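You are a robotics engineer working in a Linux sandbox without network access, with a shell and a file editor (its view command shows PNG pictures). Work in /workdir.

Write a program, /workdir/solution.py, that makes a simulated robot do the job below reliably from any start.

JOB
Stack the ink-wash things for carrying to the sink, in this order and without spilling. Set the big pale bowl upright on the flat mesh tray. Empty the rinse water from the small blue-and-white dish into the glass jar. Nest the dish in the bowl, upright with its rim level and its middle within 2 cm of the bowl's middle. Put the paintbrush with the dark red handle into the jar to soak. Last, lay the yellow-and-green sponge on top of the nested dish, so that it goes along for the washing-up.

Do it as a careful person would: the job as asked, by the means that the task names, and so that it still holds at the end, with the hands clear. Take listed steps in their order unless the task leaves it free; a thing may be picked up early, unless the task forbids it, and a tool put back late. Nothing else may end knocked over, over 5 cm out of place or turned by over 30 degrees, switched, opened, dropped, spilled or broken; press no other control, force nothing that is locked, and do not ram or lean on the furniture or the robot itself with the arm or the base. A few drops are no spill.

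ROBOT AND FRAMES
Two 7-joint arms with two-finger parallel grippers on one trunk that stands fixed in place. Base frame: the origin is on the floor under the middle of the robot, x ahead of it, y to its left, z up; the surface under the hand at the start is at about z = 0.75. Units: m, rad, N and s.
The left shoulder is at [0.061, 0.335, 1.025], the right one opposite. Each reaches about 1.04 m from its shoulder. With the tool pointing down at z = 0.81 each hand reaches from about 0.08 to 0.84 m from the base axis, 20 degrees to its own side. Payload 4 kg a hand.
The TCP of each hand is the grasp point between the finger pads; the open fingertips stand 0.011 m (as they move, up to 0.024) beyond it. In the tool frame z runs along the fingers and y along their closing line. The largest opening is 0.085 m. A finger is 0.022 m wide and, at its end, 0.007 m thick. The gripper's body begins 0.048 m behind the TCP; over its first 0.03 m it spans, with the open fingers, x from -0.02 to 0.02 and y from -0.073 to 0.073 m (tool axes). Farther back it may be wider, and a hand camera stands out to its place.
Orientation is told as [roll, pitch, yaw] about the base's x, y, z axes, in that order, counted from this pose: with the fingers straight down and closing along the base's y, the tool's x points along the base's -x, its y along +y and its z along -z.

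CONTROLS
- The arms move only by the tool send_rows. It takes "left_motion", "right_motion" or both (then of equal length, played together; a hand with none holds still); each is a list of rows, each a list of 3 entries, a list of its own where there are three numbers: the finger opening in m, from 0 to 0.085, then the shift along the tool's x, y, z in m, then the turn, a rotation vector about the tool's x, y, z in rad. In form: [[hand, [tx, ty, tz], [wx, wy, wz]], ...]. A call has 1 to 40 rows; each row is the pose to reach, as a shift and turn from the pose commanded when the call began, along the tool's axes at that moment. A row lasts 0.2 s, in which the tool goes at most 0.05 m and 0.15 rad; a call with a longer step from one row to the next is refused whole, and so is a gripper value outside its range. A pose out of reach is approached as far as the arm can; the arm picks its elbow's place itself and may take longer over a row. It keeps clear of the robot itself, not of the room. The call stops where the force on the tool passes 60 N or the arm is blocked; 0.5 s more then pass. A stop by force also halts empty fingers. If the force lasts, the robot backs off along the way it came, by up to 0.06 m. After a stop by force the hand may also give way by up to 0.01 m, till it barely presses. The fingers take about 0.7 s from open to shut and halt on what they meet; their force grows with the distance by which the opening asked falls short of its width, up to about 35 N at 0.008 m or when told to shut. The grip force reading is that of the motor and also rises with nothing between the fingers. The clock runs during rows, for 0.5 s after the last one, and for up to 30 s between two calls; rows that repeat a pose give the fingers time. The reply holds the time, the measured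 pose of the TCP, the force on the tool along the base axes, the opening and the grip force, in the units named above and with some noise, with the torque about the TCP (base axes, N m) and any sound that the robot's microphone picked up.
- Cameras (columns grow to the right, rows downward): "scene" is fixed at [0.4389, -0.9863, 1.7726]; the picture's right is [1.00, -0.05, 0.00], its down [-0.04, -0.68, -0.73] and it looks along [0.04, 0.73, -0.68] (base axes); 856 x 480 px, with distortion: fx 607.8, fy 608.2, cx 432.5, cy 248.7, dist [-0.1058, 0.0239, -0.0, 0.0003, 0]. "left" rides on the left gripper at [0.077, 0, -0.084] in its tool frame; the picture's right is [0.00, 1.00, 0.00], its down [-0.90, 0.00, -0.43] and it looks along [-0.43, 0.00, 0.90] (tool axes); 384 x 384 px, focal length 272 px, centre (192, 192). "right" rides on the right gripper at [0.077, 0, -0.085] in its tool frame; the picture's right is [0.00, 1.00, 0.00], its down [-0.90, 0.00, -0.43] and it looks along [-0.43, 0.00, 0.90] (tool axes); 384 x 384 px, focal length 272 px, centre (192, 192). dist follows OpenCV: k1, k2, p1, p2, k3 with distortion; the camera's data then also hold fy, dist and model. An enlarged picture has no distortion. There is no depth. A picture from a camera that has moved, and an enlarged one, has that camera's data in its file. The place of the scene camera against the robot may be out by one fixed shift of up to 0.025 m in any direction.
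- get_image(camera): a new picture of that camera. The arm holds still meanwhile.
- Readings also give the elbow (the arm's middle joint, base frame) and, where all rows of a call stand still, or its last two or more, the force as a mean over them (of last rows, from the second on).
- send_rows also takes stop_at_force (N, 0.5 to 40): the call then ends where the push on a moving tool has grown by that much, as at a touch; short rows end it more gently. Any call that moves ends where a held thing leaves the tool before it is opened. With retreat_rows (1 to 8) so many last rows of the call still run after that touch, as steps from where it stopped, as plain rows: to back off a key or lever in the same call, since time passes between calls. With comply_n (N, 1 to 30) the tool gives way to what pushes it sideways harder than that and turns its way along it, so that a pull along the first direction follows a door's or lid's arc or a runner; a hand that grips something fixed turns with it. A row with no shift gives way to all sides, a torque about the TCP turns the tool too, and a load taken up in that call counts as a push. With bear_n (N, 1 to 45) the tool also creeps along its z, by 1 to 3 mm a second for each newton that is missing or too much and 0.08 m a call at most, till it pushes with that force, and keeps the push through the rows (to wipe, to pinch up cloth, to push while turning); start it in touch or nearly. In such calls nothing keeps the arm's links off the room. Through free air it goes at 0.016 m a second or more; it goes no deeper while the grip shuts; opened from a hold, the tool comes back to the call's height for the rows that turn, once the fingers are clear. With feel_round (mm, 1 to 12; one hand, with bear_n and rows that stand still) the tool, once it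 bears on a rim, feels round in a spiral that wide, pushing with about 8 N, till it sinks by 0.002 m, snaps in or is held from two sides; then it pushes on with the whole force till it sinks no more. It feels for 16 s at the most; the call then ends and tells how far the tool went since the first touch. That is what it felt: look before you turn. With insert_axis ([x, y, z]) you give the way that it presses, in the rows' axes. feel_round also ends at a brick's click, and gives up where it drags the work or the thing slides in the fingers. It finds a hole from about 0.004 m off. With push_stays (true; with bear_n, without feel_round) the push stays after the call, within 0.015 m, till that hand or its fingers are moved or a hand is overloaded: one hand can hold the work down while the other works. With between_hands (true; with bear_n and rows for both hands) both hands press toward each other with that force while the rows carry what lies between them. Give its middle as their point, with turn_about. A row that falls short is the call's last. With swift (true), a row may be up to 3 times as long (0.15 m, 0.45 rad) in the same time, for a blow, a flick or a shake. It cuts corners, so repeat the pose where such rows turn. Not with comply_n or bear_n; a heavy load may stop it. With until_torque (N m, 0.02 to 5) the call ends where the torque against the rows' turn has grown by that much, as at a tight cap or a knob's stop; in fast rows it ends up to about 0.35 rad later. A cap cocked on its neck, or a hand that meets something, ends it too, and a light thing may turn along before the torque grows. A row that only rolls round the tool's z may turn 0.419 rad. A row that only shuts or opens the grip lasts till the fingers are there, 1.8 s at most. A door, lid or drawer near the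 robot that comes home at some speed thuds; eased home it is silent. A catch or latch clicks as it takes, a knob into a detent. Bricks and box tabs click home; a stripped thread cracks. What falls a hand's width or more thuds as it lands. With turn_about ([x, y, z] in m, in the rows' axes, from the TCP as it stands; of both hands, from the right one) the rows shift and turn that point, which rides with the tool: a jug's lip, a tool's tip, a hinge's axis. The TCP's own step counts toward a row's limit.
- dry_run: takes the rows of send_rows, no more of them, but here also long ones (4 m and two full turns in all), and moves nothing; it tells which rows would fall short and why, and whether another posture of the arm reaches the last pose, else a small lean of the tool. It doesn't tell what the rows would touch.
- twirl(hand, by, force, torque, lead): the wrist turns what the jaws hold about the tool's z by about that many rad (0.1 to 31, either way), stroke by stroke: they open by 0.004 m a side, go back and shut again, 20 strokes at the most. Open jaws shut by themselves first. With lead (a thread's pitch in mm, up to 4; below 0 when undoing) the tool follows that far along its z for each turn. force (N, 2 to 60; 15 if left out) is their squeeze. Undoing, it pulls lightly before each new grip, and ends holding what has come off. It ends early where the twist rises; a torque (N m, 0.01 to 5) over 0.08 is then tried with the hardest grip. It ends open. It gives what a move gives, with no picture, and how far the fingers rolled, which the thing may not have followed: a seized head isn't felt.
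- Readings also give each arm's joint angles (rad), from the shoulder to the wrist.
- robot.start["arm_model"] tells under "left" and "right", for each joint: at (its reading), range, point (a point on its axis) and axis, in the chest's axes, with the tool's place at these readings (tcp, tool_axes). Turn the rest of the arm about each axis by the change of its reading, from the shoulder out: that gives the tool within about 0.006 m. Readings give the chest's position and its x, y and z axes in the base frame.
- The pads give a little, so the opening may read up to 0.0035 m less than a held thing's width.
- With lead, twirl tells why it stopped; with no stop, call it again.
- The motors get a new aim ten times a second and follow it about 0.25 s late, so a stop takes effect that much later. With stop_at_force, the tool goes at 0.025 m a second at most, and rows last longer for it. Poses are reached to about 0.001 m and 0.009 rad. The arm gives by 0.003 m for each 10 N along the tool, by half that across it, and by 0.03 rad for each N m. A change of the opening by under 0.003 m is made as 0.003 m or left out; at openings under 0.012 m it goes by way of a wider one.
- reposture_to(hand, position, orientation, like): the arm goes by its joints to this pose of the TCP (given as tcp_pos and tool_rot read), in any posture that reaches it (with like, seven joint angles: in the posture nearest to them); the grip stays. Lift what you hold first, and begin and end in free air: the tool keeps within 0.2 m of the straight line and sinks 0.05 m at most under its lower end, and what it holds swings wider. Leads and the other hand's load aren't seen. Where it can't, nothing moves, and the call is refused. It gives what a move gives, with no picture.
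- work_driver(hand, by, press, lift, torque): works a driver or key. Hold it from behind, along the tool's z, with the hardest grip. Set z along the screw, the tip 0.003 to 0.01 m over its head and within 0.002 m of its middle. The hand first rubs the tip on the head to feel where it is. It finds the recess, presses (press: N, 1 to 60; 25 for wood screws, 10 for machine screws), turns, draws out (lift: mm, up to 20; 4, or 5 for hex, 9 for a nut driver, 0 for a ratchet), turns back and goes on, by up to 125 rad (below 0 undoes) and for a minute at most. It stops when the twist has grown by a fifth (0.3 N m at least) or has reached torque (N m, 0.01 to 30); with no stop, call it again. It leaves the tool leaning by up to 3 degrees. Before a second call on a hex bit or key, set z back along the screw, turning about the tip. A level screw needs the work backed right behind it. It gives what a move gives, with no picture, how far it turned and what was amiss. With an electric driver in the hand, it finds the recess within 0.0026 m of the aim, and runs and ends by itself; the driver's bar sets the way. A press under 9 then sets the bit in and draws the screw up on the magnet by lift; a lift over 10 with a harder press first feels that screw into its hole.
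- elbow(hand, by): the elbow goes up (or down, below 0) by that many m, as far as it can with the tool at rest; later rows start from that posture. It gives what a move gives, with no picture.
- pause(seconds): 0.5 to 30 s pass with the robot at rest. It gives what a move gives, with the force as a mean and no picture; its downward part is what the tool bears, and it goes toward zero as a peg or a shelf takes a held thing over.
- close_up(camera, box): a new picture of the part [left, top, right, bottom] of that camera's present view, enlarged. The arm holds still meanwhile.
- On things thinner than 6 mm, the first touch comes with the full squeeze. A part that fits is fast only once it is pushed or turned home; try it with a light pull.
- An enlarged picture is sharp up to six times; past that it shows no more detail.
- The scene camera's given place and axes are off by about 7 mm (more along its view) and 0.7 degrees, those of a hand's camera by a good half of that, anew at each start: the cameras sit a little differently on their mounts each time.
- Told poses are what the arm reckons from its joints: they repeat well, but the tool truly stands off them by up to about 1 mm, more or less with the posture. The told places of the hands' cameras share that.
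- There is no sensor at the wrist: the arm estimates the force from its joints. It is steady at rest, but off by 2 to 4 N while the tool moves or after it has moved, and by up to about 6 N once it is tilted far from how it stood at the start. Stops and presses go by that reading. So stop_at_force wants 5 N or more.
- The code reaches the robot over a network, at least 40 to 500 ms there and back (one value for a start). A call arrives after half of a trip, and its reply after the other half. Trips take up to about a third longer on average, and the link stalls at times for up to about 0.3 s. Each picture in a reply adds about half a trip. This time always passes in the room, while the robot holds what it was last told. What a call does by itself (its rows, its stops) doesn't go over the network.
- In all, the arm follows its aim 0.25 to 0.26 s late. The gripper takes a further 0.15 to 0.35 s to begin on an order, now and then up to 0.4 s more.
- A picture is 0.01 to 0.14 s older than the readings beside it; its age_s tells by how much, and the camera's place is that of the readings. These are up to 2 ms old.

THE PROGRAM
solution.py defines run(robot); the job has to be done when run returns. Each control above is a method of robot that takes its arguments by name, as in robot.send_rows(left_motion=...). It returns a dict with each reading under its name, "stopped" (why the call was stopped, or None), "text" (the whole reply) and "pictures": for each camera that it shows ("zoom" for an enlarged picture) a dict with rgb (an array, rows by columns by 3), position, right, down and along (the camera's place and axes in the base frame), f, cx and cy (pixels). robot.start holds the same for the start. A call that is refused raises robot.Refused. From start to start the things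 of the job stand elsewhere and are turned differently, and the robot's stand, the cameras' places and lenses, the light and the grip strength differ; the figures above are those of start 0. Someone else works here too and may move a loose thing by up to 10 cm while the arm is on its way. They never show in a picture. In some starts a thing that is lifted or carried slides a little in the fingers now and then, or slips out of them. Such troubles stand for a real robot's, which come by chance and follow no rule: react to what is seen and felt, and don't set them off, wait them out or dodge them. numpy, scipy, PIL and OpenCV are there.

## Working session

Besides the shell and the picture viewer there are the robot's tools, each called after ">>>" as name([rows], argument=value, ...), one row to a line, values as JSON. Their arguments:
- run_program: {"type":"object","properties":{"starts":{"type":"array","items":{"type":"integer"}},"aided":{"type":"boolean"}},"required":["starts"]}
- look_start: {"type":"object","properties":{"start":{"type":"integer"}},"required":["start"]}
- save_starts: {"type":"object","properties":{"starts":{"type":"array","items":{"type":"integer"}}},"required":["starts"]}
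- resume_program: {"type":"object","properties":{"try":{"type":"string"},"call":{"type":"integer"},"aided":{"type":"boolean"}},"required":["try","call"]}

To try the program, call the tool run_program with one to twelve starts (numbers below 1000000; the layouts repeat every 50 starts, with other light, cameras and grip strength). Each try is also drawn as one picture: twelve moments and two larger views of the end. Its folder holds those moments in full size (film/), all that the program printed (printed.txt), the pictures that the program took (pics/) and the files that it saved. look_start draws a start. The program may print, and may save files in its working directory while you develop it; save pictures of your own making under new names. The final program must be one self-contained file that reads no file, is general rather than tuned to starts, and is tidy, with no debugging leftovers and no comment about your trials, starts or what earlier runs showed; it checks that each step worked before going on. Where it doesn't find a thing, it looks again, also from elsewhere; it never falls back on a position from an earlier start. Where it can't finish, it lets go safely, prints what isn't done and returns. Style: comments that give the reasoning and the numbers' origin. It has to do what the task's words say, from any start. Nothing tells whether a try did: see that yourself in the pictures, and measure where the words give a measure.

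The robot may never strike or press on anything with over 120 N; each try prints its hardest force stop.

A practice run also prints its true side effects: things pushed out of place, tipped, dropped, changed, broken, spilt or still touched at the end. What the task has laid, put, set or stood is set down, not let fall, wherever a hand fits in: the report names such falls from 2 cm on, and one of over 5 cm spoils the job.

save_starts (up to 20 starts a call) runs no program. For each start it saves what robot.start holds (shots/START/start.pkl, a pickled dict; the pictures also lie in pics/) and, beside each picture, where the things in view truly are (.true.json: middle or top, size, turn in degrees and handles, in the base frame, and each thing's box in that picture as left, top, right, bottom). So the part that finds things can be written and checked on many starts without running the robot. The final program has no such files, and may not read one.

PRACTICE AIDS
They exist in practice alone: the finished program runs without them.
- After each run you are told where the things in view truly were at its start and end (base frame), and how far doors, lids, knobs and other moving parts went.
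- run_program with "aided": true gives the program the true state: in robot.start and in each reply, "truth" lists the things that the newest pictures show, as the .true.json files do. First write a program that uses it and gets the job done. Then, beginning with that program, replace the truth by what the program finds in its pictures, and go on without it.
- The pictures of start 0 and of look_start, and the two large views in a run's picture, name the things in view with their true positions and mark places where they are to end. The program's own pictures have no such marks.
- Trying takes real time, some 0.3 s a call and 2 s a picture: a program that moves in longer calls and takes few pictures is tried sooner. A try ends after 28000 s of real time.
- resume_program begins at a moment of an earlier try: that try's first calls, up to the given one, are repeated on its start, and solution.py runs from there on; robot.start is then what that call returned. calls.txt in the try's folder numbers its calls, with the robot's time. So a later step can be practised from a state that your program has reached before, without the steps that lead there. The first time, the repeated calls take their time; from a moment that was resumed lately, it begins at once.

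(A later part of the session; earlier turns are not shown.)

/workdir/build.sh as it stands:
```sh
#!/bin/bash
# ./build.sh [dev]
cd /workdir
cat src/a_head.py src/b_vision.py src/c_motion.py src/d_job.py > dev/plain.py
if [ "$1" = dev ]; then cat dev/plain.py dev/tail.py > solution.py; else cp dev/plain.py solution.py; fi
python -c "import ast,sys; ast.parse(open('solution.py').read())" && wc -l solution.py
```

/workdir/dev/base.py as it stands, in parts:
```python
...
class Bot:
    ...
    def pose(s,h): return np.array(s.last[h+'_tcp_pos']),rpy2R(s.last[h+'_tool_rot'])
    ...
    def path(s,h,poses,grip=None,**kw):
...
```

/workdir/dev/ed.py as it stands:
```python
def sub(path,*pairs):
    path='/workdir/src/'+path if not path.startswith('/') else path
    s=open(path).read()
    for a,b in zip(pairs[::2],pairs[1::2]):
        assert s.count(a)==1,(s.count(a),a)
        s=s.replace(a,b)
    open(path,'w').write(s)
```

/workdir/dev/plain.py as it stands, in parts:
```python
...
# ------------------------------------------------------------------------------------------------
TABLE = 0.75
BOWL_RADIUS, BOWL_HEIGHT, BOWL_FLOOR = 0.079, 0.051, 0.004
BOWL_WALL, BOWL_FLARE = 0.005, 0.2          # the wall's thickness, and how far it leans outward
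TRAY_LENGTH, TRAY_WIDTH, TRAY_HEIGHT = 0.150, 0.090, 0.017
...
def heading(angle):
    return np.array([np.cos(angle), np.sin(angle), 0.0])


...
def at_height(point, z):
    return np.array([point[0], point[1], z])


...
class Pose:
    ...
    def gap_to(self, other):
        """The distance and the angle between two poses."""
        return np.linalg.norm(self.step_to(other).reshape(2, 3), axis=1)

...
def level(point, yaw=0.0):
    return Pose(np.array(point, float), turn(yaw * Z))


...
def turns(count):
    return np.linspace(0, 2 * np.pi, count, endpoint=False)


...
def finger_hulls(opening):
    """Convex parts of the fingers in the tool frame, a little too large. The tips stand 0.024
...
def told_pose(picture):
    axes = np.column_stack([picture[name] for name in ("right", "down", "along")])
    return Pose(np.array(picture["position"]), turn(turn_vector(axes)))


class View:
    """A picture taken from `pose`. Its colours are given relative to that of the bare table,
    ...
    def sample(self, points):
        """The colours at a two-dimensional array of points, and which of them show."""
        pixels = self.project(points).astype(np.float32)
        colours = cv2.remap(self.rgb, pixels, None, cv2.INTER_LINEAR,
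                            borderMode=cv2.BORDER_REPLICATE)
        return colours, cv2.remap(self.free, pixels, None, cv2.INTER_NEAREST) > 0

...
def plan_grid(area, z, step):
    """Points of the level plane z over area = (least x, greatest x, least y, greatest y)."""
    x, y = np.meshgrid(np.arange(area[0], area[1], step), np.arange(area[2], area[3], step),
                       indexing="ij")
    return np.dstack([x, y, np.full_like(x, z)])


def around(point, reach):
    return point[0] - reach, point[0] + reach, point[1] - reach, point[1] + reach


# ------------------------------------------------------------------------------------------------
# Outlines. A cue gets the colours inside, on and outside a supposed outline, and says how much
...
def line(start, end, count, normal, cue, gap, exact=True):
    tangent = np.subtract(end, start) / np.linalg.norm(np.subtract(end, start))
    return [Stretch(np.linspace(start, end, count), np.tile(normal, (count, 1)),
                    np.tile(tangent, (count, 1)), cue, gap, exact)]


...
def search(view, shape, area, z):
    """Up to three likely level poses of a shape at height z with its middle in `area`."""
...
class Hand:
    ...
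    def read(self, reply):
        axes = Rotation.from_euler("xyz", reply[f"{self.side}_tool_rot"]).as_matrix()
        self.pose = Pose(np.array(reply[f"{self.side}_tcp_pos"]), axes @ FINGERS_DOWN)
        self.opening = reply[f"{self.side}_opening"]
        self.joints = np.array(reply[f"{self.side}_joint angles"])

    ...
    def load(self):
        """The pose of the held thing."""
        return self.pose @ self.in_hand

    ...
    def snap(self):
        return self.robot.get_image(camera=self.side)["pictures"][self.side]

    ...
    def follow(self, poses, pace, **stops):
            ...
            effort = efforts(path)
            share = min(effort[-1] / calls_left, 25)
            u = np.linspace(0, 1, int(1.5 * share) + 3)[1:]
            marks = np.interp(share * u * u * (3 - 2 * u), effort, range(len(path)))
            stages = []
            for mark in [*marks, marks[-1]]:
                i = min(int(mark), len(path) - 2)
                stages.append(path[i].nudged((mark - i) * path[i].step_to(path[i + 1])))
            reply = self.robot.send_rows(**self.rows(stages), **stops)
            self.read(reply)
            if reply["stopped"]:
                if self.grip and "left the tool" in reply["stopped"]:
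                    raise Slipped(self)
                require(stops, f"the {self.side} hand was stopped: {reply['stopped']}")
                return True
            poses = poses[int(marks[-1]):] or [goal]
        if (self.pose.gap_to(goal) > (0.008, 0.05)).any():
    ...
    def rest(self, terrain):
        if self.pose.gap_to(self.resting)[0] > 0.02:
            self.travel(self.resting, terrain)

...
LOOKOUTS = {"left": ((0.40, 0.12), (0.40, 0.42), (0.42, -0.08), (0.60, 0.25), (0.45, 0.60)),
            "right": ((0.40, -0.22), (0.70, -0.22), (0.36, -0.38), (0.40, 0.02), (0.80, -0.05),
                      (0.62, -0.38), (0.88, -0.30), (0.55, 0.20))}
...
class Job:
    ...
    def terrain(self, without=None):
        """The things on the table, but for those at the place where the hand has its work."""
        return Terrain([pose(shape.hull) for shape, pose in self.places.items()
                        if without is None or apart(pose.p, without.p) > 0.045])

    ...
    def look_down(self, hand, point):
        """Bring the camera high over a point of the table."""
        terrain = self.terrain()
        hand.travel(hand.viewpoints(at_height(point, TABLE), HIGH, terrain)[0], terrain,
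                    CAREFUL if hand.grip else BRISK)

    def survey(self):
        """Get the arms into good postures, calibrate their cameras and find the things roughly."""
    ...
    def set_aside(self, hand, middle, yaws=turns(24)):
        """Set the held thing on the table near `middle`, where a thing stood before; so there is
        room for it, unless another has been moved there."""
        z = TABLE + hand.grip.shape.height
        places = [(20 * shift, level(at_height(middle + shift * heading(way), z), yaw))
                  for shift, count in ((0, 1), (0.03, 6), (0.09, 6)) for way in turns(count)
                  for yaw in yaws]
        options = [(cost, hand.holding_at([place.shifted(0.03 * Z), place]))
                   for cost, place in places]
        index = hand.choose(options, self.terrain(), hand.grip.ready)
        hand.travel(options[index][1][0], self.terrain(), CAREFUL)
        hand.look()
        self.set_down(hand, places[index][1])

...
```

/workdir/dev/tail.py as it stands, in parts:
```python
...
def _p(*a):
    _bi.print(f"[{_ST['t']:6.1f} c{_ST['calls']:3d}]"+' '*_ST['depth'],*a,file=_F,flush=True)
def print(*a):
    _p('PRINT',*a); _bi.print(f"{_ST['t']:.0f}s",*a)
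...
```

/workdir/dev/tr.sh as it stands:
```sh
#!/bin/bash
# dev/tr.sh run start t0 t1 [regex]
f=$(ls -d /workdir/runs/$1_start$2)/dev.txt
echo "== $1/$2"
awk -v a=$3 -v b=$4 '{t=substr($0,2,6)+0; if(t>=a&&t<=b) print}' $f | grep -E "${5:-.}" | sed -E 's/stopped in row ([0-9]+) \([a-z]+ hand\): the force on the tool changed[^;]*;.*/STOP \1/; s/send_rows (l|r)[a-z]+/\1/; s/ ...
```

```bash
cd /workdir && cat > dev/t_look.py <<'E'

def _run(robot):
    job = Job(robot)
    job.survey()
    for hand in (job.right, job.left):
        for point in LOOKOUTS[hand.side] * 2:
            _p("LOOKOUT", hand.side, point)
            try:
                job.look_down(hand, point)
            except Trouble as e:
                print(hand.side, point, e, hand.aim.p, hand.pose.gap_to(hand.aim))
        hand.rest(job.terrain())
E
cat dev/plain.py dev/tail.py dev/t_look.py > solution.py
```

```text
(no output)
```

>>> run_program(starts=[39], aided=true)

```text
start 39: the program ran to its end; ended at 190 s after 47 calls; force stops 0; side effects: none; picture: runs/037_start39/film.png
truly, at the start (base frame, m): water bowl middle [0.355, 0.072, 0.775], turned 99.0 degrees; mesh tray middle [0.365, 0.447, 0.758], turned -16.0 degrees; ink dish middle [0.385, -0.128, 0.763], turned 98.0 degrees; water jar middle [0.349, -0.238, 0.797], turned -102.0 degrees; water bowl top [0.355, 0.072, 0.754], turned 99.0 degrees; wash brush middle [0.494, -0.338, 0.754], turned 3.0 degrees; sponge middle [0.824, -0.303, 0.766]
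truly, at the end (base frame, m): water bowl middle [0.355, 0.072, 0.775], turned 99.0 degrees; mesh tray middle [0.365, 0.447, 0.758], turned -16.0 degrees; ink dish middle [0.385, -0.128, 0.763], turned 98.0 degrees; water jar middle [0.349, -0.238, 0.797], turned -102.0 degrees; water bowl top [0.355, 0.072, 0.754], turned 99.0 degrees; wash brush middle [0.494, -0.338, 0.754], turned 3.0 degrees; sponge middle [0.824, -0.303, 0.766]; rubber stamp middle [0.74, -0.56, 0.839], turned -84.0 degrees; flower page middle [0.682, 0.323, 0.764], turned to -0.0 degrees (shut 0.0, open 184.0); sketchbook middle [0.676, 0.322, 0.761], turned -124.0 degrees; sketchbook cover middle [0.68, 0.319, 0.751], turned to -0.0 degrees (shut 0.0, open 90.0); eraser middle [0.62, 0.715, 0.756], turned -18.0 degrees; pink ink brush pen middle [0.754, 0.303, 0.769], turned 24.0 degrees; ink pad middle [0.764, -0.7, 0.807], turned -90.0 degrees
truly, parts that move: flower page turns from 0 (shut) to 184 (open) degrees: -0 at the start, -0 to -0 on the way, -0 at the end; sketchbook cover turns from 0 (shut) to 90 (open) degrees: -0 at the start, -0 to -0 on the way, -0 at the end; ink pad lid turns from 0 (shut) to 150 (open) degrees: 150 at the start, 150 to 150 on the way, 150 at the end
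```

```bash
cd /workdir && ./build.sh; W=170 dev/tr.sh 037 39 45 400 | grep -v -E "best|fit" | head -90
```

```text
1387 solution.py
== 037/39
[52.5 c 14] r 20 [0.46 -0.47 1.032] J [-0.22 0.23 0.18 1.66 -0.08 1.18 0.43] op 0.0851 F [2.2, 0.0, -0.5]
[52.5 c 14] LOOKOUT right (0.4, -0.22)
[52.5 c 14] chose 42 of 144 cost 0.00 strain [0.096 0.096] crowd [0.0, 0.0] J [-0.06 0.18 0. 1.71 -0.27 1.35 1.96]
[71.5 c 15] r 15 [0.436 -0.369 1.039] J [-0.24 0.13 0.01 1.77 -0.18 1.18 1.23] op 0.0851 F [1.9, -2.7, 0.8]
[75.2 c 16] r 15 [0.41 -0.268 1.044] J [-0.19 0.18 -0.16 1.71 -0.25 1.34 1.93] op 0.0851 F [0.0, -0.1, 0.3]
[75.2 c 16] LOOKOUT right (0.7, -0.22)
[75.2 c 16] chose 30 of 144 cost 0.00 strain [0.002 0.002] crowd [0.0, 0.0] J [-0.03 0.76 0. 0.78 -0.27 1.54 1.34]
[78.3 c 17] r 12 [0.684 -0.266 1.044] J [-0.05 0.76 -0.05 0.78 -0.24 1.54 1.33] op 0.0851 F [1.4, -2.1, 0.8]
[78.3 c 17] LOOKOUT right (0.36, -0.38)
[78.3 c 17] chose 30 of 144 cost 0.00 strain [0.204 0.204] crowd [0.0, 0.0] J [-0.6 0.05 0. 1.85 -0.27 1.34 1.99]
[82.1 c 18] r 15 [0.344 -0.426 1.044] J [-0.56 0.05 0.05 1.86 -0.28 1.34 2.] op 0.0851 F [3.7, 0.2, 1.1]
[82.1 c 18] LOOKOUT right (0.4, 0.02)
[82.1 c 18] chose 54 of 144 cost 0.00 strain [0. 0.] crowd [0.0, 0.0] J [0.53 0.48 0. 1.28 -0.27 1.47 1.87]
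[86.3 c 19] r 17 [0.433 -0.016 1.045] J [0.28 0.52 -0.42 1.26 -0.08 1.45 1.71] op 0.0851 F [1.0, -2.5, 1.0]
[86.3 c 19] LOOKOUT right (0.8, -0.05)
[86.3 c 19] chose 32 of 144 cost 0.60 strain [0. 0.] crowd [0.0, 0.0] J [0.18 0.76 0. 0.86 -0.31 1.22 1.21]
[90.5 c 20] r 17 [0.731 -0.118 1.033] J [0.11 0.77 -0.16 0.85 -0.18 1.2 1.16] op 0.0851 F [-0.4, 0.5, -0.9]
[90.5 c 20] LOOKOUT right (0.62, -0.38)
[90.5 c 20] chose 18 of 144 cost 0.00 strain [0. 0.] crowd [0.0, 0.0] J [-0.3 0.43 0. 1.34 -0.26 1.24 1.16]
[94.1 c 21] r 14 [0.582 -0.413 1.044] J [-0.31 0.43 0. 1.35 -0.27 1.24 1.16] op 0.0851 F [1.3, 1.7, 0.8]
[94.1 c 21] LOOKOUT right (0.88, -0.3)
[94.1 c 21] chose 20 of 144 cost 0.60 strain [0. 0.] crowd [0.0, 0.0] J [-0.11 0.78 0. 0.83 -0.27 1.17 0.98]
[96.9 c 22] r 10 [0.786 -0.335 1.031] J [-0.12 0.79 -0.01 0.82 -0.25 1.17 0.97] op 0.0851 F [0.6, -1.2, 0.8]
[96.9 c 22] LOOKOUT right (0.55, 0.2)
[96.9 c 22] chose 30 of 144 cost 0.00 strain [0.004 0.004] crowd [0.0, 0.0] J [0.72 0.76 0. 0.77 -0.16 1.38 0.6]
[101.8 c 23] r 21 [0.536 0.154 1.043] J [0.69 0.76 -0.1 0.78 -0.07 1.36 0.56] op 0.0851 F [1.1, -3.4, -0.6]
[101.8 c 23] LOOKOUT right (0.4, -0.22)
[101.8 c 23] chose 42 of 144 cost 0.00 strain [0.096 0.096] crowd [0.0, 0.0] J [-0.06 0.18 0. 1.71 -0.27 1.35 1.96]
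[106.0 c 24] r 17 [0.411 -0.269 1.047] J [-0.17 0.18 -0.13 1.69 -0.24 1.36 1.93] op 0.0851 F [1.4, -1.1, 1.1]
[106.0 c 24] LOOKOUT right (0.7, -0.22)
[106.0 c 24] chose 30 of 144 cost 0.00 strain [0.002 0.002] crowd [0.0, 0.0] J [-0.03 0.76 0. 0.78 -0.27 1.54 1.34]
[109.1 c 25] r 12 [0.685 -0.266 1.045] J [-0.03 0.76 0.01 0.78 -0.28 1.54 1.35] op 0.0851 F [1.2, -1.6, -0.8]
[109.1 c 25] LOOKOUT right (0.36, -0.38)
[109.1 c 25] chose 30 of 144 cost 0.00 strain [0.204 0.204] crowd [0.0, 0.0] J [-0.6 0.05 0. 1.85 -0.27 1.34 1.99]
[112.9 c 26] r 15 [0.344 -0.428 1.046] J [-0.5 0.04 0.11 1.86 -0.28 1.34 2.] op 0.0851 F [4.6, 0.1, 0.3]
[112.9 c 26] LOOKOUT right (0.4, 0.02)
[112.9 c 26] chose 54 of 144 cost 0.00 strain [0. 0.] crowd [0.0, 0.0] J [0.53 0.48 0. 1.28 -0.27 1.47 1.87]
[117.1 c 27] r 17 [0.434 -0.017 1.044] J [0.31 0.51 -0.37 1.26 -0.1 1.44 1.73] op 0.0851 F [-1.0, -1.0, -0.9]
[117.1 c 27] LOOKOUT right (0.8, -0.05)
[117.1 c 27] chose 32 of 144 cost 0.60 strain [0. 0.] crowd [0.0, 0.0] J [0.18 0.76 0. 0.86 -0.31 1.22 1.21]
[121.3 c 28] r 17 [0.731 -0.118 1.033] J [0.15 0.77 -0.08 0.85 -0.24 1.22 1.18] op 0.0851 F [1.9, -2.7, -0.6]
[121.3 c 28] LOOKOUT right (0.62, -0.38)
[121.3 c 28] chose 18 of 144 cost 0.00 strain [0. 0.] crowd [0.0, 0.0] J [-0.3 0.43 0. 1.34 -0.26 1.24 1.16]
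[124.8 c 29] r 14 [0.583 -0.413 1.044] J [-0.28 0.43 0.04 1.35 -0.29 1.24 1.18] op 0.0851 F [3.9, 1.3, 1.1]
[124.8 c 29] LOOKOUT right (0.88, -0.3)
[124.8 c 29] chose 20 of 144 cost 0.60 strain [0. 0.] crowd [0.0, 0.0] J [-0.11 0.78 0. 0.83 -0.27 1.17 0.98]
[127.6 c 30] r 10 [0.786 -0.336 1.031] J [-0.09 0.79 0.05 0.82 -0.31 1.18 1.] op 0.0851 F [1.8, 0.1, 1.0]
[127.6 c 30] LOOKOUT right (0.55, 0.2)
[127.6 c 30] chose 30 of 144 cost 0.00 strain [0.004 0.004] crowd [0.0, 0.0] J [0.72 0.76 0. 0.77 -0.16 1.38 0.6]
[132.6 c 31] r 21 [0.535 0.153 1.043] J [0.7 0.76 -0.05 0.78 -0.12 1.36 0.58] op 0.0851 F [2.6, -1.7, -0.7]
[137.9 c 32] r 23 [0.463 -0.471 1.034] J [0.03 0.24 0.5 1.65 -0.16 1.19 0.51] op 0.0851 F [0.5, 1.1, -0.6]
[137.9 c 32] LOOKOUT left (0.4, 0.12)
[137.9 c 32] chose 96 of 144 cost 0.00 strain [0.038 0.038] crowd [0.0, 0.0] J [0.22 0.28 0. 1.56 -0.27 1.4 1.94]
[142.0 c 33] l 17 [0.443 0.318 1.04] J [-0.3 0.14 -0.21 1.75 -0.15 1.17 1.18] op 0.0851 F [0.3, 1.0, -0.3]
[146.1 c 34] l 17 [0.425 0.167 1.049] J [-0.16 0.32 -0.51 1.55 -0.12 1.37 1.78] op 0.0851 F [0.4, 1.8, 0.8]
[147.0 c 35] elbow left 0 [0.425 0.167 1.049] J [-0.16 0.32 -0.51 1.55 -0.12 1.37 1.78] op 0.0851 F [0.4, 1.8, 0.7] left hand out of reach, approached as far as the arm c
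[147.0 c 35] LOOKOUT left (0.4, 0.42)
[147.0 c 35] chose 114 of 144 cost 0.00 strain [0.1 0.1] crowd [0.0, 0.0] J [-0.63 0.18 0. 1.68 -0.26 1.39 2.01]
[150.4 c 36] l 13 [0.387 0.471 1.05] J [-0.75 0.2 -0.13 1.67 -0.24 1.39 1.99] op 0.0851 F [1.2, 0.8, 0.9]
[150.4 c 36] LOOKOUT left (0.42, -0.08)
[150.4 c 36] chose 84 of 144 cost 0.00 strain [0.007 0.007] crowd [0.0, 0.0] J [0.62 0.71 0. 0.86 -0.26 1.69 1.98]
[155.2 c 37] l 20 [0.466 -0.053 1.047] J [0.4 0.77 -0.58 0.84 0.12 1.68 1.78] op 0.0851 F [0.1, 1.7, 0.8]
[156.4 c 38] elbow left 0 [0.466 -0.053 1.047] J [0.45 0.75 -0.44 0.84 0.03 1.68 1.83] op 0.0851 F [0.0, 1.5, 0.0] left hand out of reach, approached as far as the arm ca
[156.4 c 38] LOOKOUT left (0.6, 0.25)
[156.4 c 38] chose 102 of 144 cost 0.00 strain [0. 0.] crowd [0.0, 0.0] J [-0.09 0.68 0. 0.91 -0.26 1.65 1.92]
[160.1 c 39] l 15 [0.613 0.302 1.049] J [-0.22 0.7 -0.28 0.91 -0.09 1.63 1.82] op 0.0851 F [-0.4, 0.8, -0.3]
[160.1 c 39] LOOKOUT left (0.45, 0.6)
[160.1 c 39] chose 126 of 144 cost 0.00 strain [0.004 0.004] crowd [0.0, 0.0] J [-0.9 0.39 0. 1.39 -0.28 1.4 1.74]
[164.3 c 40] l 17 [0.412 0.636 1.05] J [-0.88 0.39 0.04 1.39 -0.3 1.4 1.76] op 0.0851 F [0.8, 0.0, 0.4]
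[164.3 c 40] LOOKOUT left (0.4, 0.12)
[164.3 c 40] chose 96 of 144 cost 0.00 strain [0.038 0.038] crowd [0.0, 0.0] J [0.22 0.28 0. 1.56 -0.27 1.4 1.94]
[169.1 c 41] l 20 [0.425 0.166 1.048] J [-0.13 0.32 -0.48 1.54 -0.13 1.37 1.79] op 0.0851 F [0.8, 1.6, 0.6]
[169.1 c 41] LOOKOUT left (0.4, 0.42)
[169.1 c 41] chose 114 of 144 cost 0.00 strain [0.1 0.1] crowd [0.0, 0.0] J [-0.63 0.18 0. 1.68 -0.26 1.39 2.01]
[172.5 c 42] l 13 [0.384 0.471 1.049] J [-0.72 0.18 -0.1 1.69 -0.25 1.38 1.99] op 0.0851 F [0.1, 0.8, -1.5]
[172.5 c 42] LOOKOUT left (0.42, -0.08)
[172.5 c 42] chose 84 of 144 cost 0.00 strain [0.007 0.007] crowd [0.0, 0.0] J [0.62 0.71 0. 0.86 -0.26 1.69 1.98]
[177.2 c 43] l 20 [0.464 -0.053 1.048] J [0.41 0.76 -0.56 0.84 0.1 1.68 1.78] op 0.0851 F [-0.6, 1.1, 0.4]
[178.4 c 44] elbow left 0 [0.464 -0.053 1.049] J [0.44 0.74 -0.45 0.85 0.03 1.67 1.83] op 0.0851 F [-0.1, 1.1, -0.1] left hand out of reach, approached as far as the arm 
[178.4 c 44] LOOKOUT left (0.6, 0.25)
[178.4 c 44] chose 102 of 144 cost 0.00 strain [0. 0.] crowd [0.0, 0.0] J [-0.09 0.68 0. 0.91 -0.26 1.65 1.92]
[182.3 c 45] l 15 [0.614 0.3 1.049] J [-0.2 0.7 -0.25 0.9 -0.11 1.63 1.83] op 0.0851 F [-0.6, -0.1, 0.0]
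[182.3 c 45] LOOKOUT left (0.45, 0.6)
[182.3 c 45] chose 126 of 144 cost 0.00 strain [0.004 0.004] crowd [0.0, 0.0] J [-0.9 0.39 0. 1.39 -0.28 1.4 1.74]
[186.4 c 46] l 17 [0.414 0.637 1.051] J [-0.88 0.39 0.03 1.39 -0.3 1.4 1.76] op 0.0851 F [1.9, 0.5, -0.2]
[190.0 c 47] l 14 [0.46 0.47 1.03] J [-0.32 0.23 0.06 1.65 -0.06 1.17 0.4] op 0.0851 F [0.9, 1.5, -1.1]
[190.0 c 47] cpu 26.951461209999998
```

```bash
cd /workdir && cat > solution.py <<'E'
def run(robot):
    print("\n".join(l for l in robot.start["text"].split("\n") if not l.startswith(("left", "chest"))))
E
python - <<'E'
import json,glob
for p in sorted(glob.glob('/workdir/runs/030_start39/pics/*_right.json'))[9:]:
    j=json.load(open(p)); print(p[-14:-11],j['position'],[round(x,2) for x in j['down']],end=' | ')
E
sed -n 111,160p runs/030_start39/calls.txt | sed 's/send_rows/r/; s/get_image/IMG/' | tr '\n' ';'
```

```text
084 [0.3887, -0.2289, 1.0706] [-0.25, 0.95, 0.17] | 086 [0.3116, -0.2501, 1.0707] [-0.26, 0.95, 0.17] | 089 [0.3744, -0.1903, 1.004] [-0.49, 0.86, 0.16] | 091 [0.3412, -0.128, 0.9962] [-0.7, 0.7, 0.16] | 093 [0.34, -0.211, 1.1466] [-0.5, 0.85, 0.17] | 097 [0.1206, -0.3499, 1.0926] [0.95, 0.26, 0.17] | 103 [0.3901, -0.2313, 1.0715] [-0.26, 0.95, 0.16] | 105 [0.3115, -0.2512, 1.0708] [-0.25, 0.95, 0.17] | 108 [0.374, -0.1915, 1.0038] [-0.49, 0.86, 0.17] | 110 [0.3389, -0.2113, 1.1478] [-0.26, 0.95, 0.16] | 112 [0.2866, -0.1441, 1.0965] [-0.25, 0.95, 0.17] | 117 [0.1765, -0.1348, 1.0645] [0.7, -0.7, 0.17] | 120 [0.3989, -0.2193, 1.1459] [0.25, -0.95, 0.16] | 122 [0.697, -0.217, 1.1476] [-0.25, -0.95, 0.17] | 124 [0.3572, -0.3767, 1.1482] [-0.26, -0.95, 0.17] | 127 [0.3973, 0.019, 1.1471] [0.69, -0.7, 0.17] | 129 [0.2734, -0.1664, 1.0038] [0.49, -0.86, 0.16] | 131 [0.204, -0.169, 1.0038] [0.86,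 -0.49, 0.17] | 133 [0.1598, -0.1802, 1.0618] [0.95, -0.26, 0.17] | 137 [0.7224, -0.0768, 1.1403] [-0.28, -0.96, 0.04] | 139 [0.6175, -0.3768, 1.148] [-0.5, -0.85, 0.17] | 141 [0.8013, -0.3006, 1.1386] [-0.72, -0.7, 0.02] | 144 [0.5479, 0.2023, 1.146] [-0.26, -0.95, 0.16] | 146 [0.308, -0.2508, 1.0739] [0.26, -0.95, 0.17] | 148 [0.3835, -0.2289, 1.07] [0.26, -0.95, 0.17] | 150 [0.2946, -0.2205, 1.0053] [0.26, -0.95, 0.17] | 152 [0.1973, -0.1991, 1.0042] [0.85, -0.5, 0.16] | 155 [0.1543, -0.2058, 1.0645] [0.95, -0.26, 0.16] | 157 [0.3329, -0.2097, 1.148] [0.5, -0.85, 0.17] | 164 [0.1281, -0.3444, 1.0952] [0.86, 0.49, 0.17] | 171 [0.3886, -0.229, 1.0711] [-0.26, 0.95, 0.16] | 173 [0.3118, -0.2498, 1.0716] [-0.25, 0.95, 0.17] | 176 [0.3276, -0.1368, 1.0122] [-0.5, 0.85, 0.16] | 178 [0.2953, -0.1584, 1.1468] [-0.5, 0.85, 0.17] | 182 [0.1215, -0.3353, 1.0924] [0.85, 0.49, 0.16] | 111 266.3 s r;112 266.5 s IMG;113 270.3 s r;114 270.5 s IMG;115 276.7 s r;116 276.9 s IMG;117 282.4 s r;118 282.6 s IMG;119 284.6 s r;120 284.7 s IMG;121 286.9 s r;122 287.0 s IMG;123 291.1 s r;124 291.2 s IMG;125 294.1 s r;126 294.3 s IMG;127 298.5 s r;128 298.7 s IMG;129 304.5 s r;130 309.2 s r;131 313.9 s r;132 316.1 s elbow;133 320.4 s r;134 320.6 s IMG;135 328.4 s r;136 330.2 s r;137 331.5 s r;138 333.8 s r;139 337.8 s r;140 337.9 s IMG;141 339.8 s r;142 339.9 s IMG;143 342.3 s r;144 343.7 s elbow;145 343.9 s IMG;146 346.7 s r;147 346.8 s IMG;148 351.6 s r;149 354.9 s r;150 355.0 s IMG;151 360.3 s r;152 367.3 s r;153 370.8 s elbow;154 379.3 s reposture_to;155 383.9 s r;156 386.1 s r;
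```

>>> resume_program(try="030_start39", call=77)

```text
start 39: the program ran to its end; ended at 193 s after 0 calls; force stops 0; side effects: ink dish tipped; spilled 22 ml or g; ink dish was dropped, not set down; something was spilt; picture: runs/038_start39/film.png
truly, at the start (base frame, m): water bowl middle [0.355, 0.072, 0.775], turned 99.0 degrees; mesh tray middle [0.365, 0.447, 0.758], turned -16.0 degrees; ink dish middle [0.385, -0.128, 0.763], turned 98.0 degrees; water jar middle [0.349, -0.238, 0.797], turned -102.0 degrees; water bowl top [0.355, 0.072, 0.754], turned 99.0 degrees; wash brush middle [0.494, -0.338, 0.754], turned 3.0 degrees; sponge middle [0.824, -0.303, 0.766]
truly, at the end (base frame, m): water bowl middle [0.366, 0.444, 0.792], turned -179.0 degrees; mesh tray middle [0.365, 0.447, 0.758], turned -16.0 degrees; ink dish middle [0.325, -0.152, 0.763], turned -84.0 degrees; water jar middle [0.349, -0.238, 0.797], turned -102.0 degrees; water bowl top [0.366, 0.444, 0.771], turned -179.0 degrees; wash brush middle [0.494, -0.338, 0.754], turned 3.0 degrees; sponge middle [0.824, -0.303, 0.766]; flower page middle [0.682, 0.323, 0.764], turned to -0.0 degrees (shut 0.0, open 184.0); sketchbook middle [0.676, 0.322, 0.761], turned -124.0 degrees; sketchbook cover middle [0.68, 0.319, 0.751], turned to -0.0 degrees (shut 0.0, open 90.0); pink ink brush pen middle [0.754, 0.303, 0.769], turned 24.0 degrees
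truly, parts that move: flower page turns from 0 (shut) to 184 (open) degrees: -0 at the start, -0 to -0 on the way, -0 at the end; sketchbook cover turns from 0 (shut) to 90 (open) degrees: -0 at the start, -0 to -0 on the way, -0 at the end
t: 192.5
right_tcp_pos: [0.0932, -0.1922, 0.965]
right_tool_rot: [0.134, 0.478, 2.056]
right_wrist_force: [-0.2, -0.8, -1.2]
right_torque: [0.01, -0.19, 0.15]
right_opening: 0.0851
right_grip_force: 0.0
right_joint angles: [1.079, 0.136, -0.524, 2.166, 0.145, 1.353, -2.803]
right_elbow: [0.0908, -0.285, 1.4422]
right joints allow a turn about the tool's z of: [0.175, -6.283]
```

```bash
cd /workdir && ./build.sh; cat runs/038_start39/printed.txt
```

```text
1387 solution.py
t: 192.5
right_tcp_pos: [0.0932, -0.1922, 0.965]
right_tool_rot: [0.134, 0.478, 2.056]
right_wrist_force: [-0.2, -0.8, -1.2]
right_torque: [0.01, -0.19, 0.15]
right_opening: 0.0851
right_grip_force: 0.0
right_joint angles: [1.079, 0.136, -0.524, 2.166, 0.145, 1.353, -2.803]
right_elbow: [0.0908, -0.285, 1.4422]
right joints allow a turn about the tool's z of: [0.175, -6.283]
```

```bash
cd /workdir && cat > /tmp/edge.py <<'E'
import sys,json,glob,numpy as np,cv2
sys.path.insert(0,'/workdir/dev')
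import plain as S
ims=[]
for run in ('030_start31','030_start38','030_start39','030_start30'):
    canvas=None
    for p in sorted(glob.glob(f'/workdir/runs/{run}/pics/*_[lr]*t.png'))[1:9]:
        j=json.load(open(p[:-4]+'.json')); j['rgb']=cv2.imread(p)
        v=S.View(j,S.told_pose(j),np.array([245,245,245.]))
        for h in S.finger_hulls(.085): pass
        v.free[240:]=0
        g=S.plan_grid((0,0.6,-0.6,0.8),0.75,0.002)
        c,seen=v.sample(g)
        if canvas is None: canvas=np.zeros_like(c); got=np.zeros_like(seen)
        m=seen&~got; canvas[m]=c[m]; got|=m
    im=np.clip(canvas*255,0,255).astype(np.uint8).copy()
    for x in (0.15,0.2,0.25,0.3):
        cv2.line(im,(0,int(x/.002)),(700,int(x/.002)),(0,255,0),1); cv2.putText(im,str(x),(2,int(x/.002)-2),0,.4,(0,255,255),1)
    ims.append(im)
cv2.imwrite('/workdir/dev/m1.png',np.vstack([np.hstack(ims[:2]),np.hstack(ims[2:])]))
E
python /tmp/edge.py; python - <<'E'
import json,glob,collections
xs=collections.defaultdict(list)
for p in glob.glob('/workdir/shots/*/pics/*.true.json'):
    for t in json.load(open(p))['things']:
        if 'centre' in t: xs[t['name']].append(t['centre'][0])
for n in ('water bowl','mesh tray','ink dish','water jar','wash brush','sponge','sketchbook'): print(n,min(xs[n]),max(xs[n]))
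E
```

```text
water bowl 0.302 0.495
mesh tray 0.281 0.516
ink dish 0.28 0.497
water jar 0.265 0.575
wash brush 0.456 0.899
sponge 0.459 0.85
sketchbook 0.626 0.726
```

View /workdir/dev/m1.png

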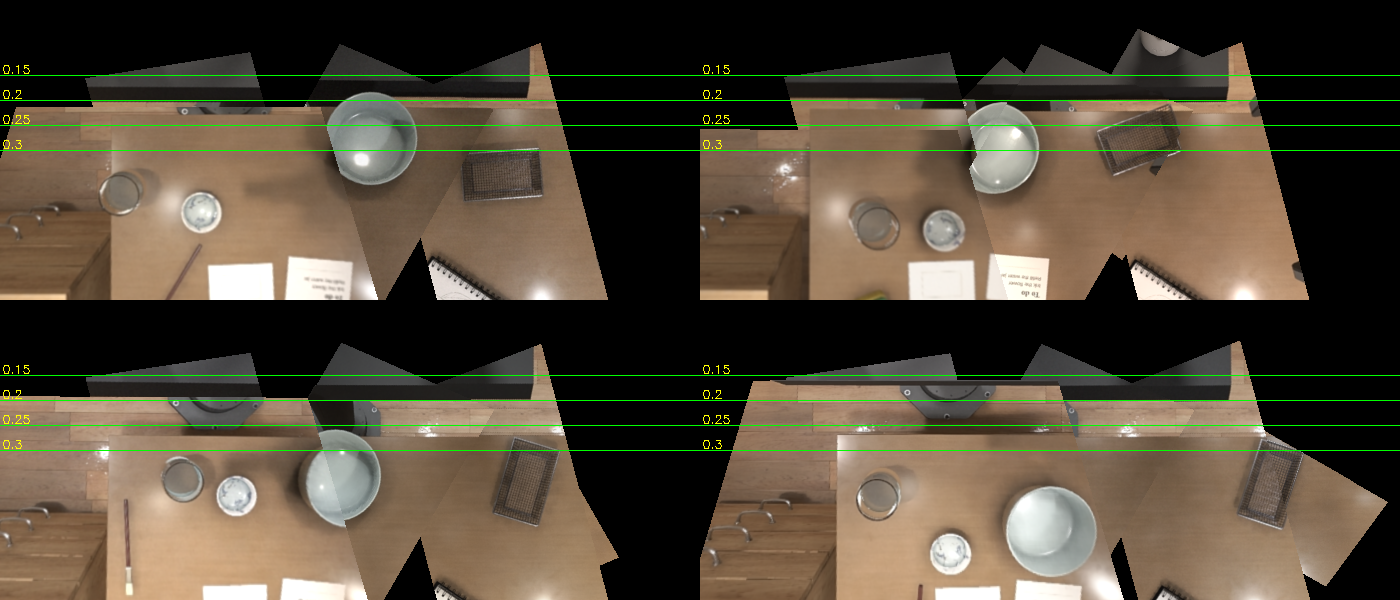

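```bash
cd /workdir/dev && cat > p7.py <<'E'
from ed import sub
sub('a_head.py',
'''TABLE = 0.75
''','''TABLE = 0.75
NEAR_EDGE = 0.21                            # the robot's frame keeps the table at least so far off
''',
'''def around(point, reach):
    return point[0] - reach, point[0] + reach, point[1] - reach, point[1] + reach
''','''def around(point, reach):
    """An area to search. It ends short of the robot, whose round feet look much like rims."""
    x, y = max(point[0], NEAR_EDGE), point[1]
    return max(x - reach, NEAR_EDGE), x + reach, y - reach, y + reach
''')
sub('d_job.py',
'''        room for it, unless another has been moved there."""
        z = TABLE + hand.grip.shape.height
        places = [(20 * shift, level(at_height(middle + shift * heading(way), z), yaw))
                  for shift, count in ((0, 1), (0.03, 6), (0.09, 6)) for way in turns(count)
                  for yaw in yaws]
''','''        room for it, unless another has been moved there. No wide shift goes toward the edge."""
        z = TABLE + hand.grip.shape.height
        shifts = (0, [0]), (0.03, turns(6)), (0.09, np.linspace(-np.pi / 2, np.pi / 2, 5))
        places = [(20 * shift, level(at_height(middle + shift * heading(way), z), yaw))
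                  for shift, ways in shifts for way in ways for yaw in yaws]
''')
E
python p7.py && cd .. && ./build.sh && awk 'length>100 {print FILENAME": "FNR": "length}' solution.py; python - <<'E'
import sys; sys.path.insert(0,'/workdir/dev')
import plain as S, numpy as np
print(S.around([0.1,0.2],0.05), S.around([0.5,0.2],0.12))
E
cat > dev/ends.py <<'E'
"""python dev/ends.py run start... : the two large end views of each try"""
import sys,cv2,numpy as np,glob
ims=[]
for s in sys.argv[2:]:
    im=cv2.imread(f'/workdir/runs/{sys.argv[1]}_start{s}/film.png')
    P=sorted(glob.glob(f'/workdir/runs/{sys.argv[1]}_start{s}/pics/*_left.png')); R=sorted(glob.glob(f'/workdir/runs/{sys.argv[1]}_start{s}/pics/*_right.png'))
    a=[cv2.resize(cv2.imread(p)[20:270,67:317],(190,190),interpolation=cv2.INTER_AREA) for p in (P[-1],R[-1])]
    t=np.vstack(a); cv2.putText(t,s,(4,14),0,.5,(0,255,255),1); ims.append(t)
while len(ims)%5: ims.append(np.zeros_like(ims[0]))
cv2.imwrite('/workdir/dev/m1.png',np.vstack([np.hstack(ims[i:i+5]) for i in range(0,len(ims),5)]))
E
python dev/ends.py 030 30 31 32 33 34 35 36 37 38
```

```text
(0.05, 0.15000000000000002, 0.15000000000000002, 0.25) (0.38, 0.62, 0.08000000000000002, 0.32)Traceback (most recent call last):
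  File "/workdir/dev/p7.py", line 2, in <module>
    sub('a_head.py',
    ~~~^^^^^^^^^^^^^
    '''TABLE = 0.75
    ^^^^^^^^^^^^^^^
    ...<8 lines>...
        return max(x - reach, NEAR_EDGE), x + reach, y - reach, y + reach
        ^^^^^^^^^^^^^^^^^^^^^^^^^^^^^^^^^^^^^^^^^^^^^^^^^^^^^^^^^^^^^^^^^
    ''')
    ^^^^
  File "/workdir/dev/ed.py", line 5, in sub
    assert s.count(a)==1,(s.count(a),a)
           ^^^^^^^^^^^^^
AssertionError: (0, 'def around(point, reach):\n    return point[0] - reach, point[0] + reach, point[1] - reach, point[1] + reach\n')
bash: dev/ends.py: No such file or directory
python3.13: can't open file '/workdir/dev/dev/ends.py': [Errno 2] No such file or directory
```

View /workdir/dev/m1.png

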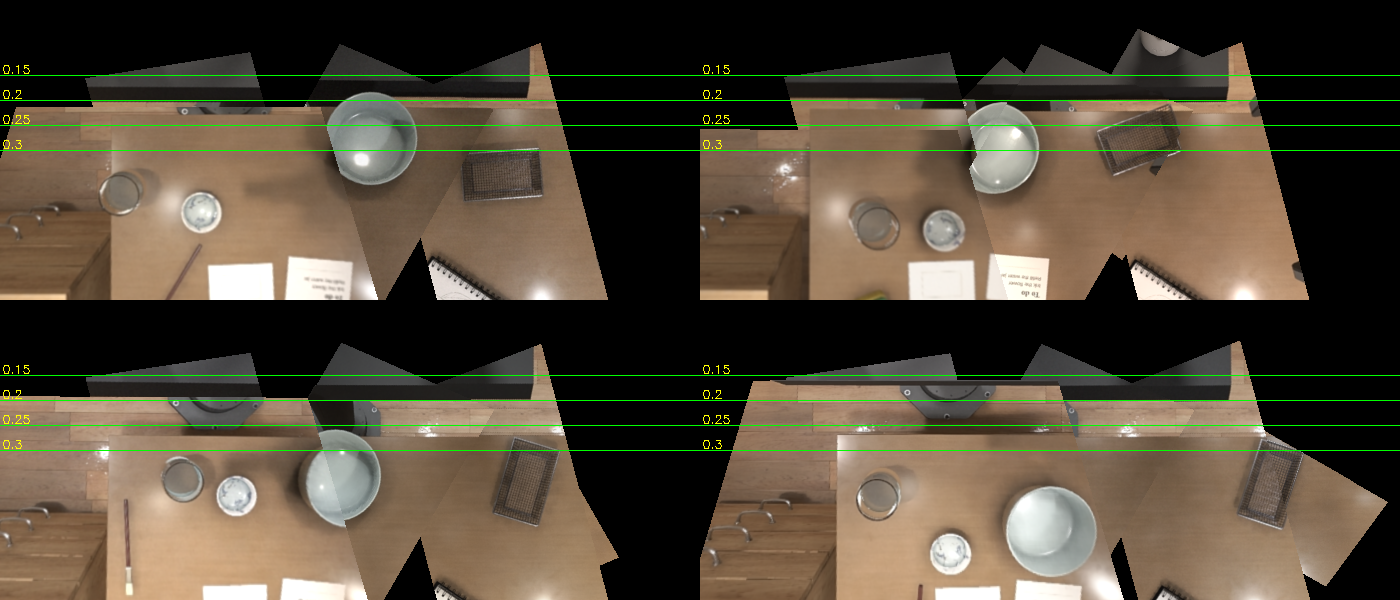

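```bash
cd /workdir/dev && python - <<'E'
s=open('p7.py').read()
s=s.replace("""so far off
''',
'''def around""","""so far off
''')
sub('b_vision.py',
'''def around""")
open('p7.py','w').write(s)
E
python p7.py; cd /workdir; ./build.sh && awk 'length>100 {print FILENAME": "FNR": "length}' solution.py; grep -n NEAR_EDGE solution.py; python - <<'E'
import sys; sys.path.insert(0,'/workdir/dev')
import plain as S, numpy as np
print(S.around([0.1,0.2],0.05), S.around([0.5,0.2],0.12))
E
cat > /workdir/dev/ends.py <<'E'
"""python dev/ends.py run start... : each hand's last picture of each try"""
import sys,cv2,numpy as np,glob
ims=[]
for s in sys.argv[2:]:
    P=sorted(glob.glob(f'/workdir/runs/{sys.argv[1]}_start{s}/pics/*_left.png')); R=sorted(glob.glob(f'/workdir/runs/{sys.argv[1]}_start{s}/pics/*_right.png'))
    a=[cv2.resize(cv2.imread(p)[20:290,17:287],(230,230),interpolation=cv2.INTER_AREA) for p in (P[-1],R[-1])]
    t=np.vstack(a); cv2.putText(t,s,(4,14),0,.5,(0,255,255),1); ims.append(t)
while len(ims)%5: ims.append(np.zeros_like(ims[0]))
cv2.imwrite('/workdir/dev/m1.png',np.vstack([np.hstack(ims[i:i+5]) for i in range(0,len(ims),5)]))
E
python dev/ends.py 030 30 31 32 33 34 35 36 37 38
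```

```text
1390 solution.py
30:NEAR_EDGE = 0.21                            # the robot's frame keeps the table at least so far off
226:    x, y = max(point[0], NEAR_EDGE), point[1]
227:    return max(x - reach, NEAR_EDGE), x + reach, y - reach, y + reach
(0.21, 0.26, 0.15000000000000002, 0.25) (0.38, 0.62, 0.08000000000000002, 0.32)
```

View /workdir/dev/m1.png

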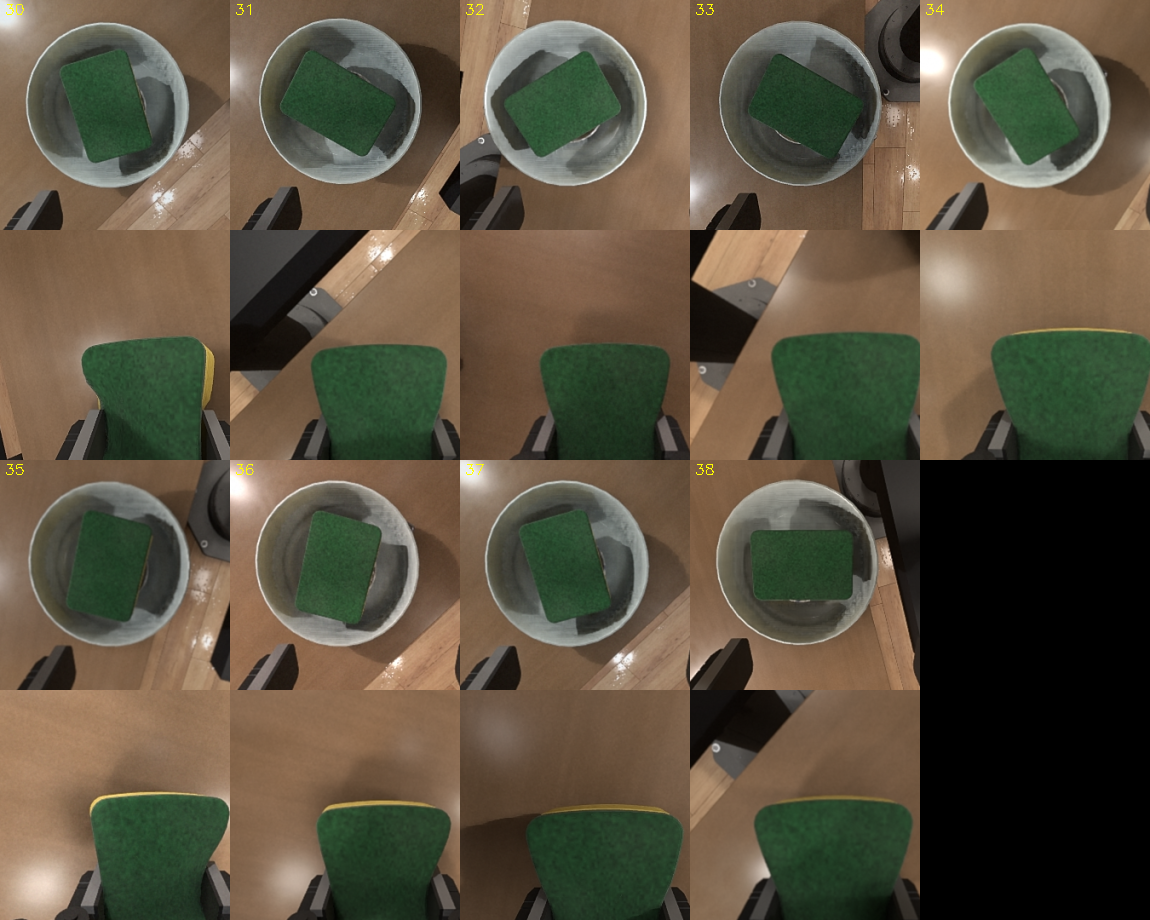

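```bash
cd /workdir && cmp solution.py dev/plain.py && md5sum solution.py
```

```text
da3ac29ebe318f4652329e1b194387d3  solution.py
```

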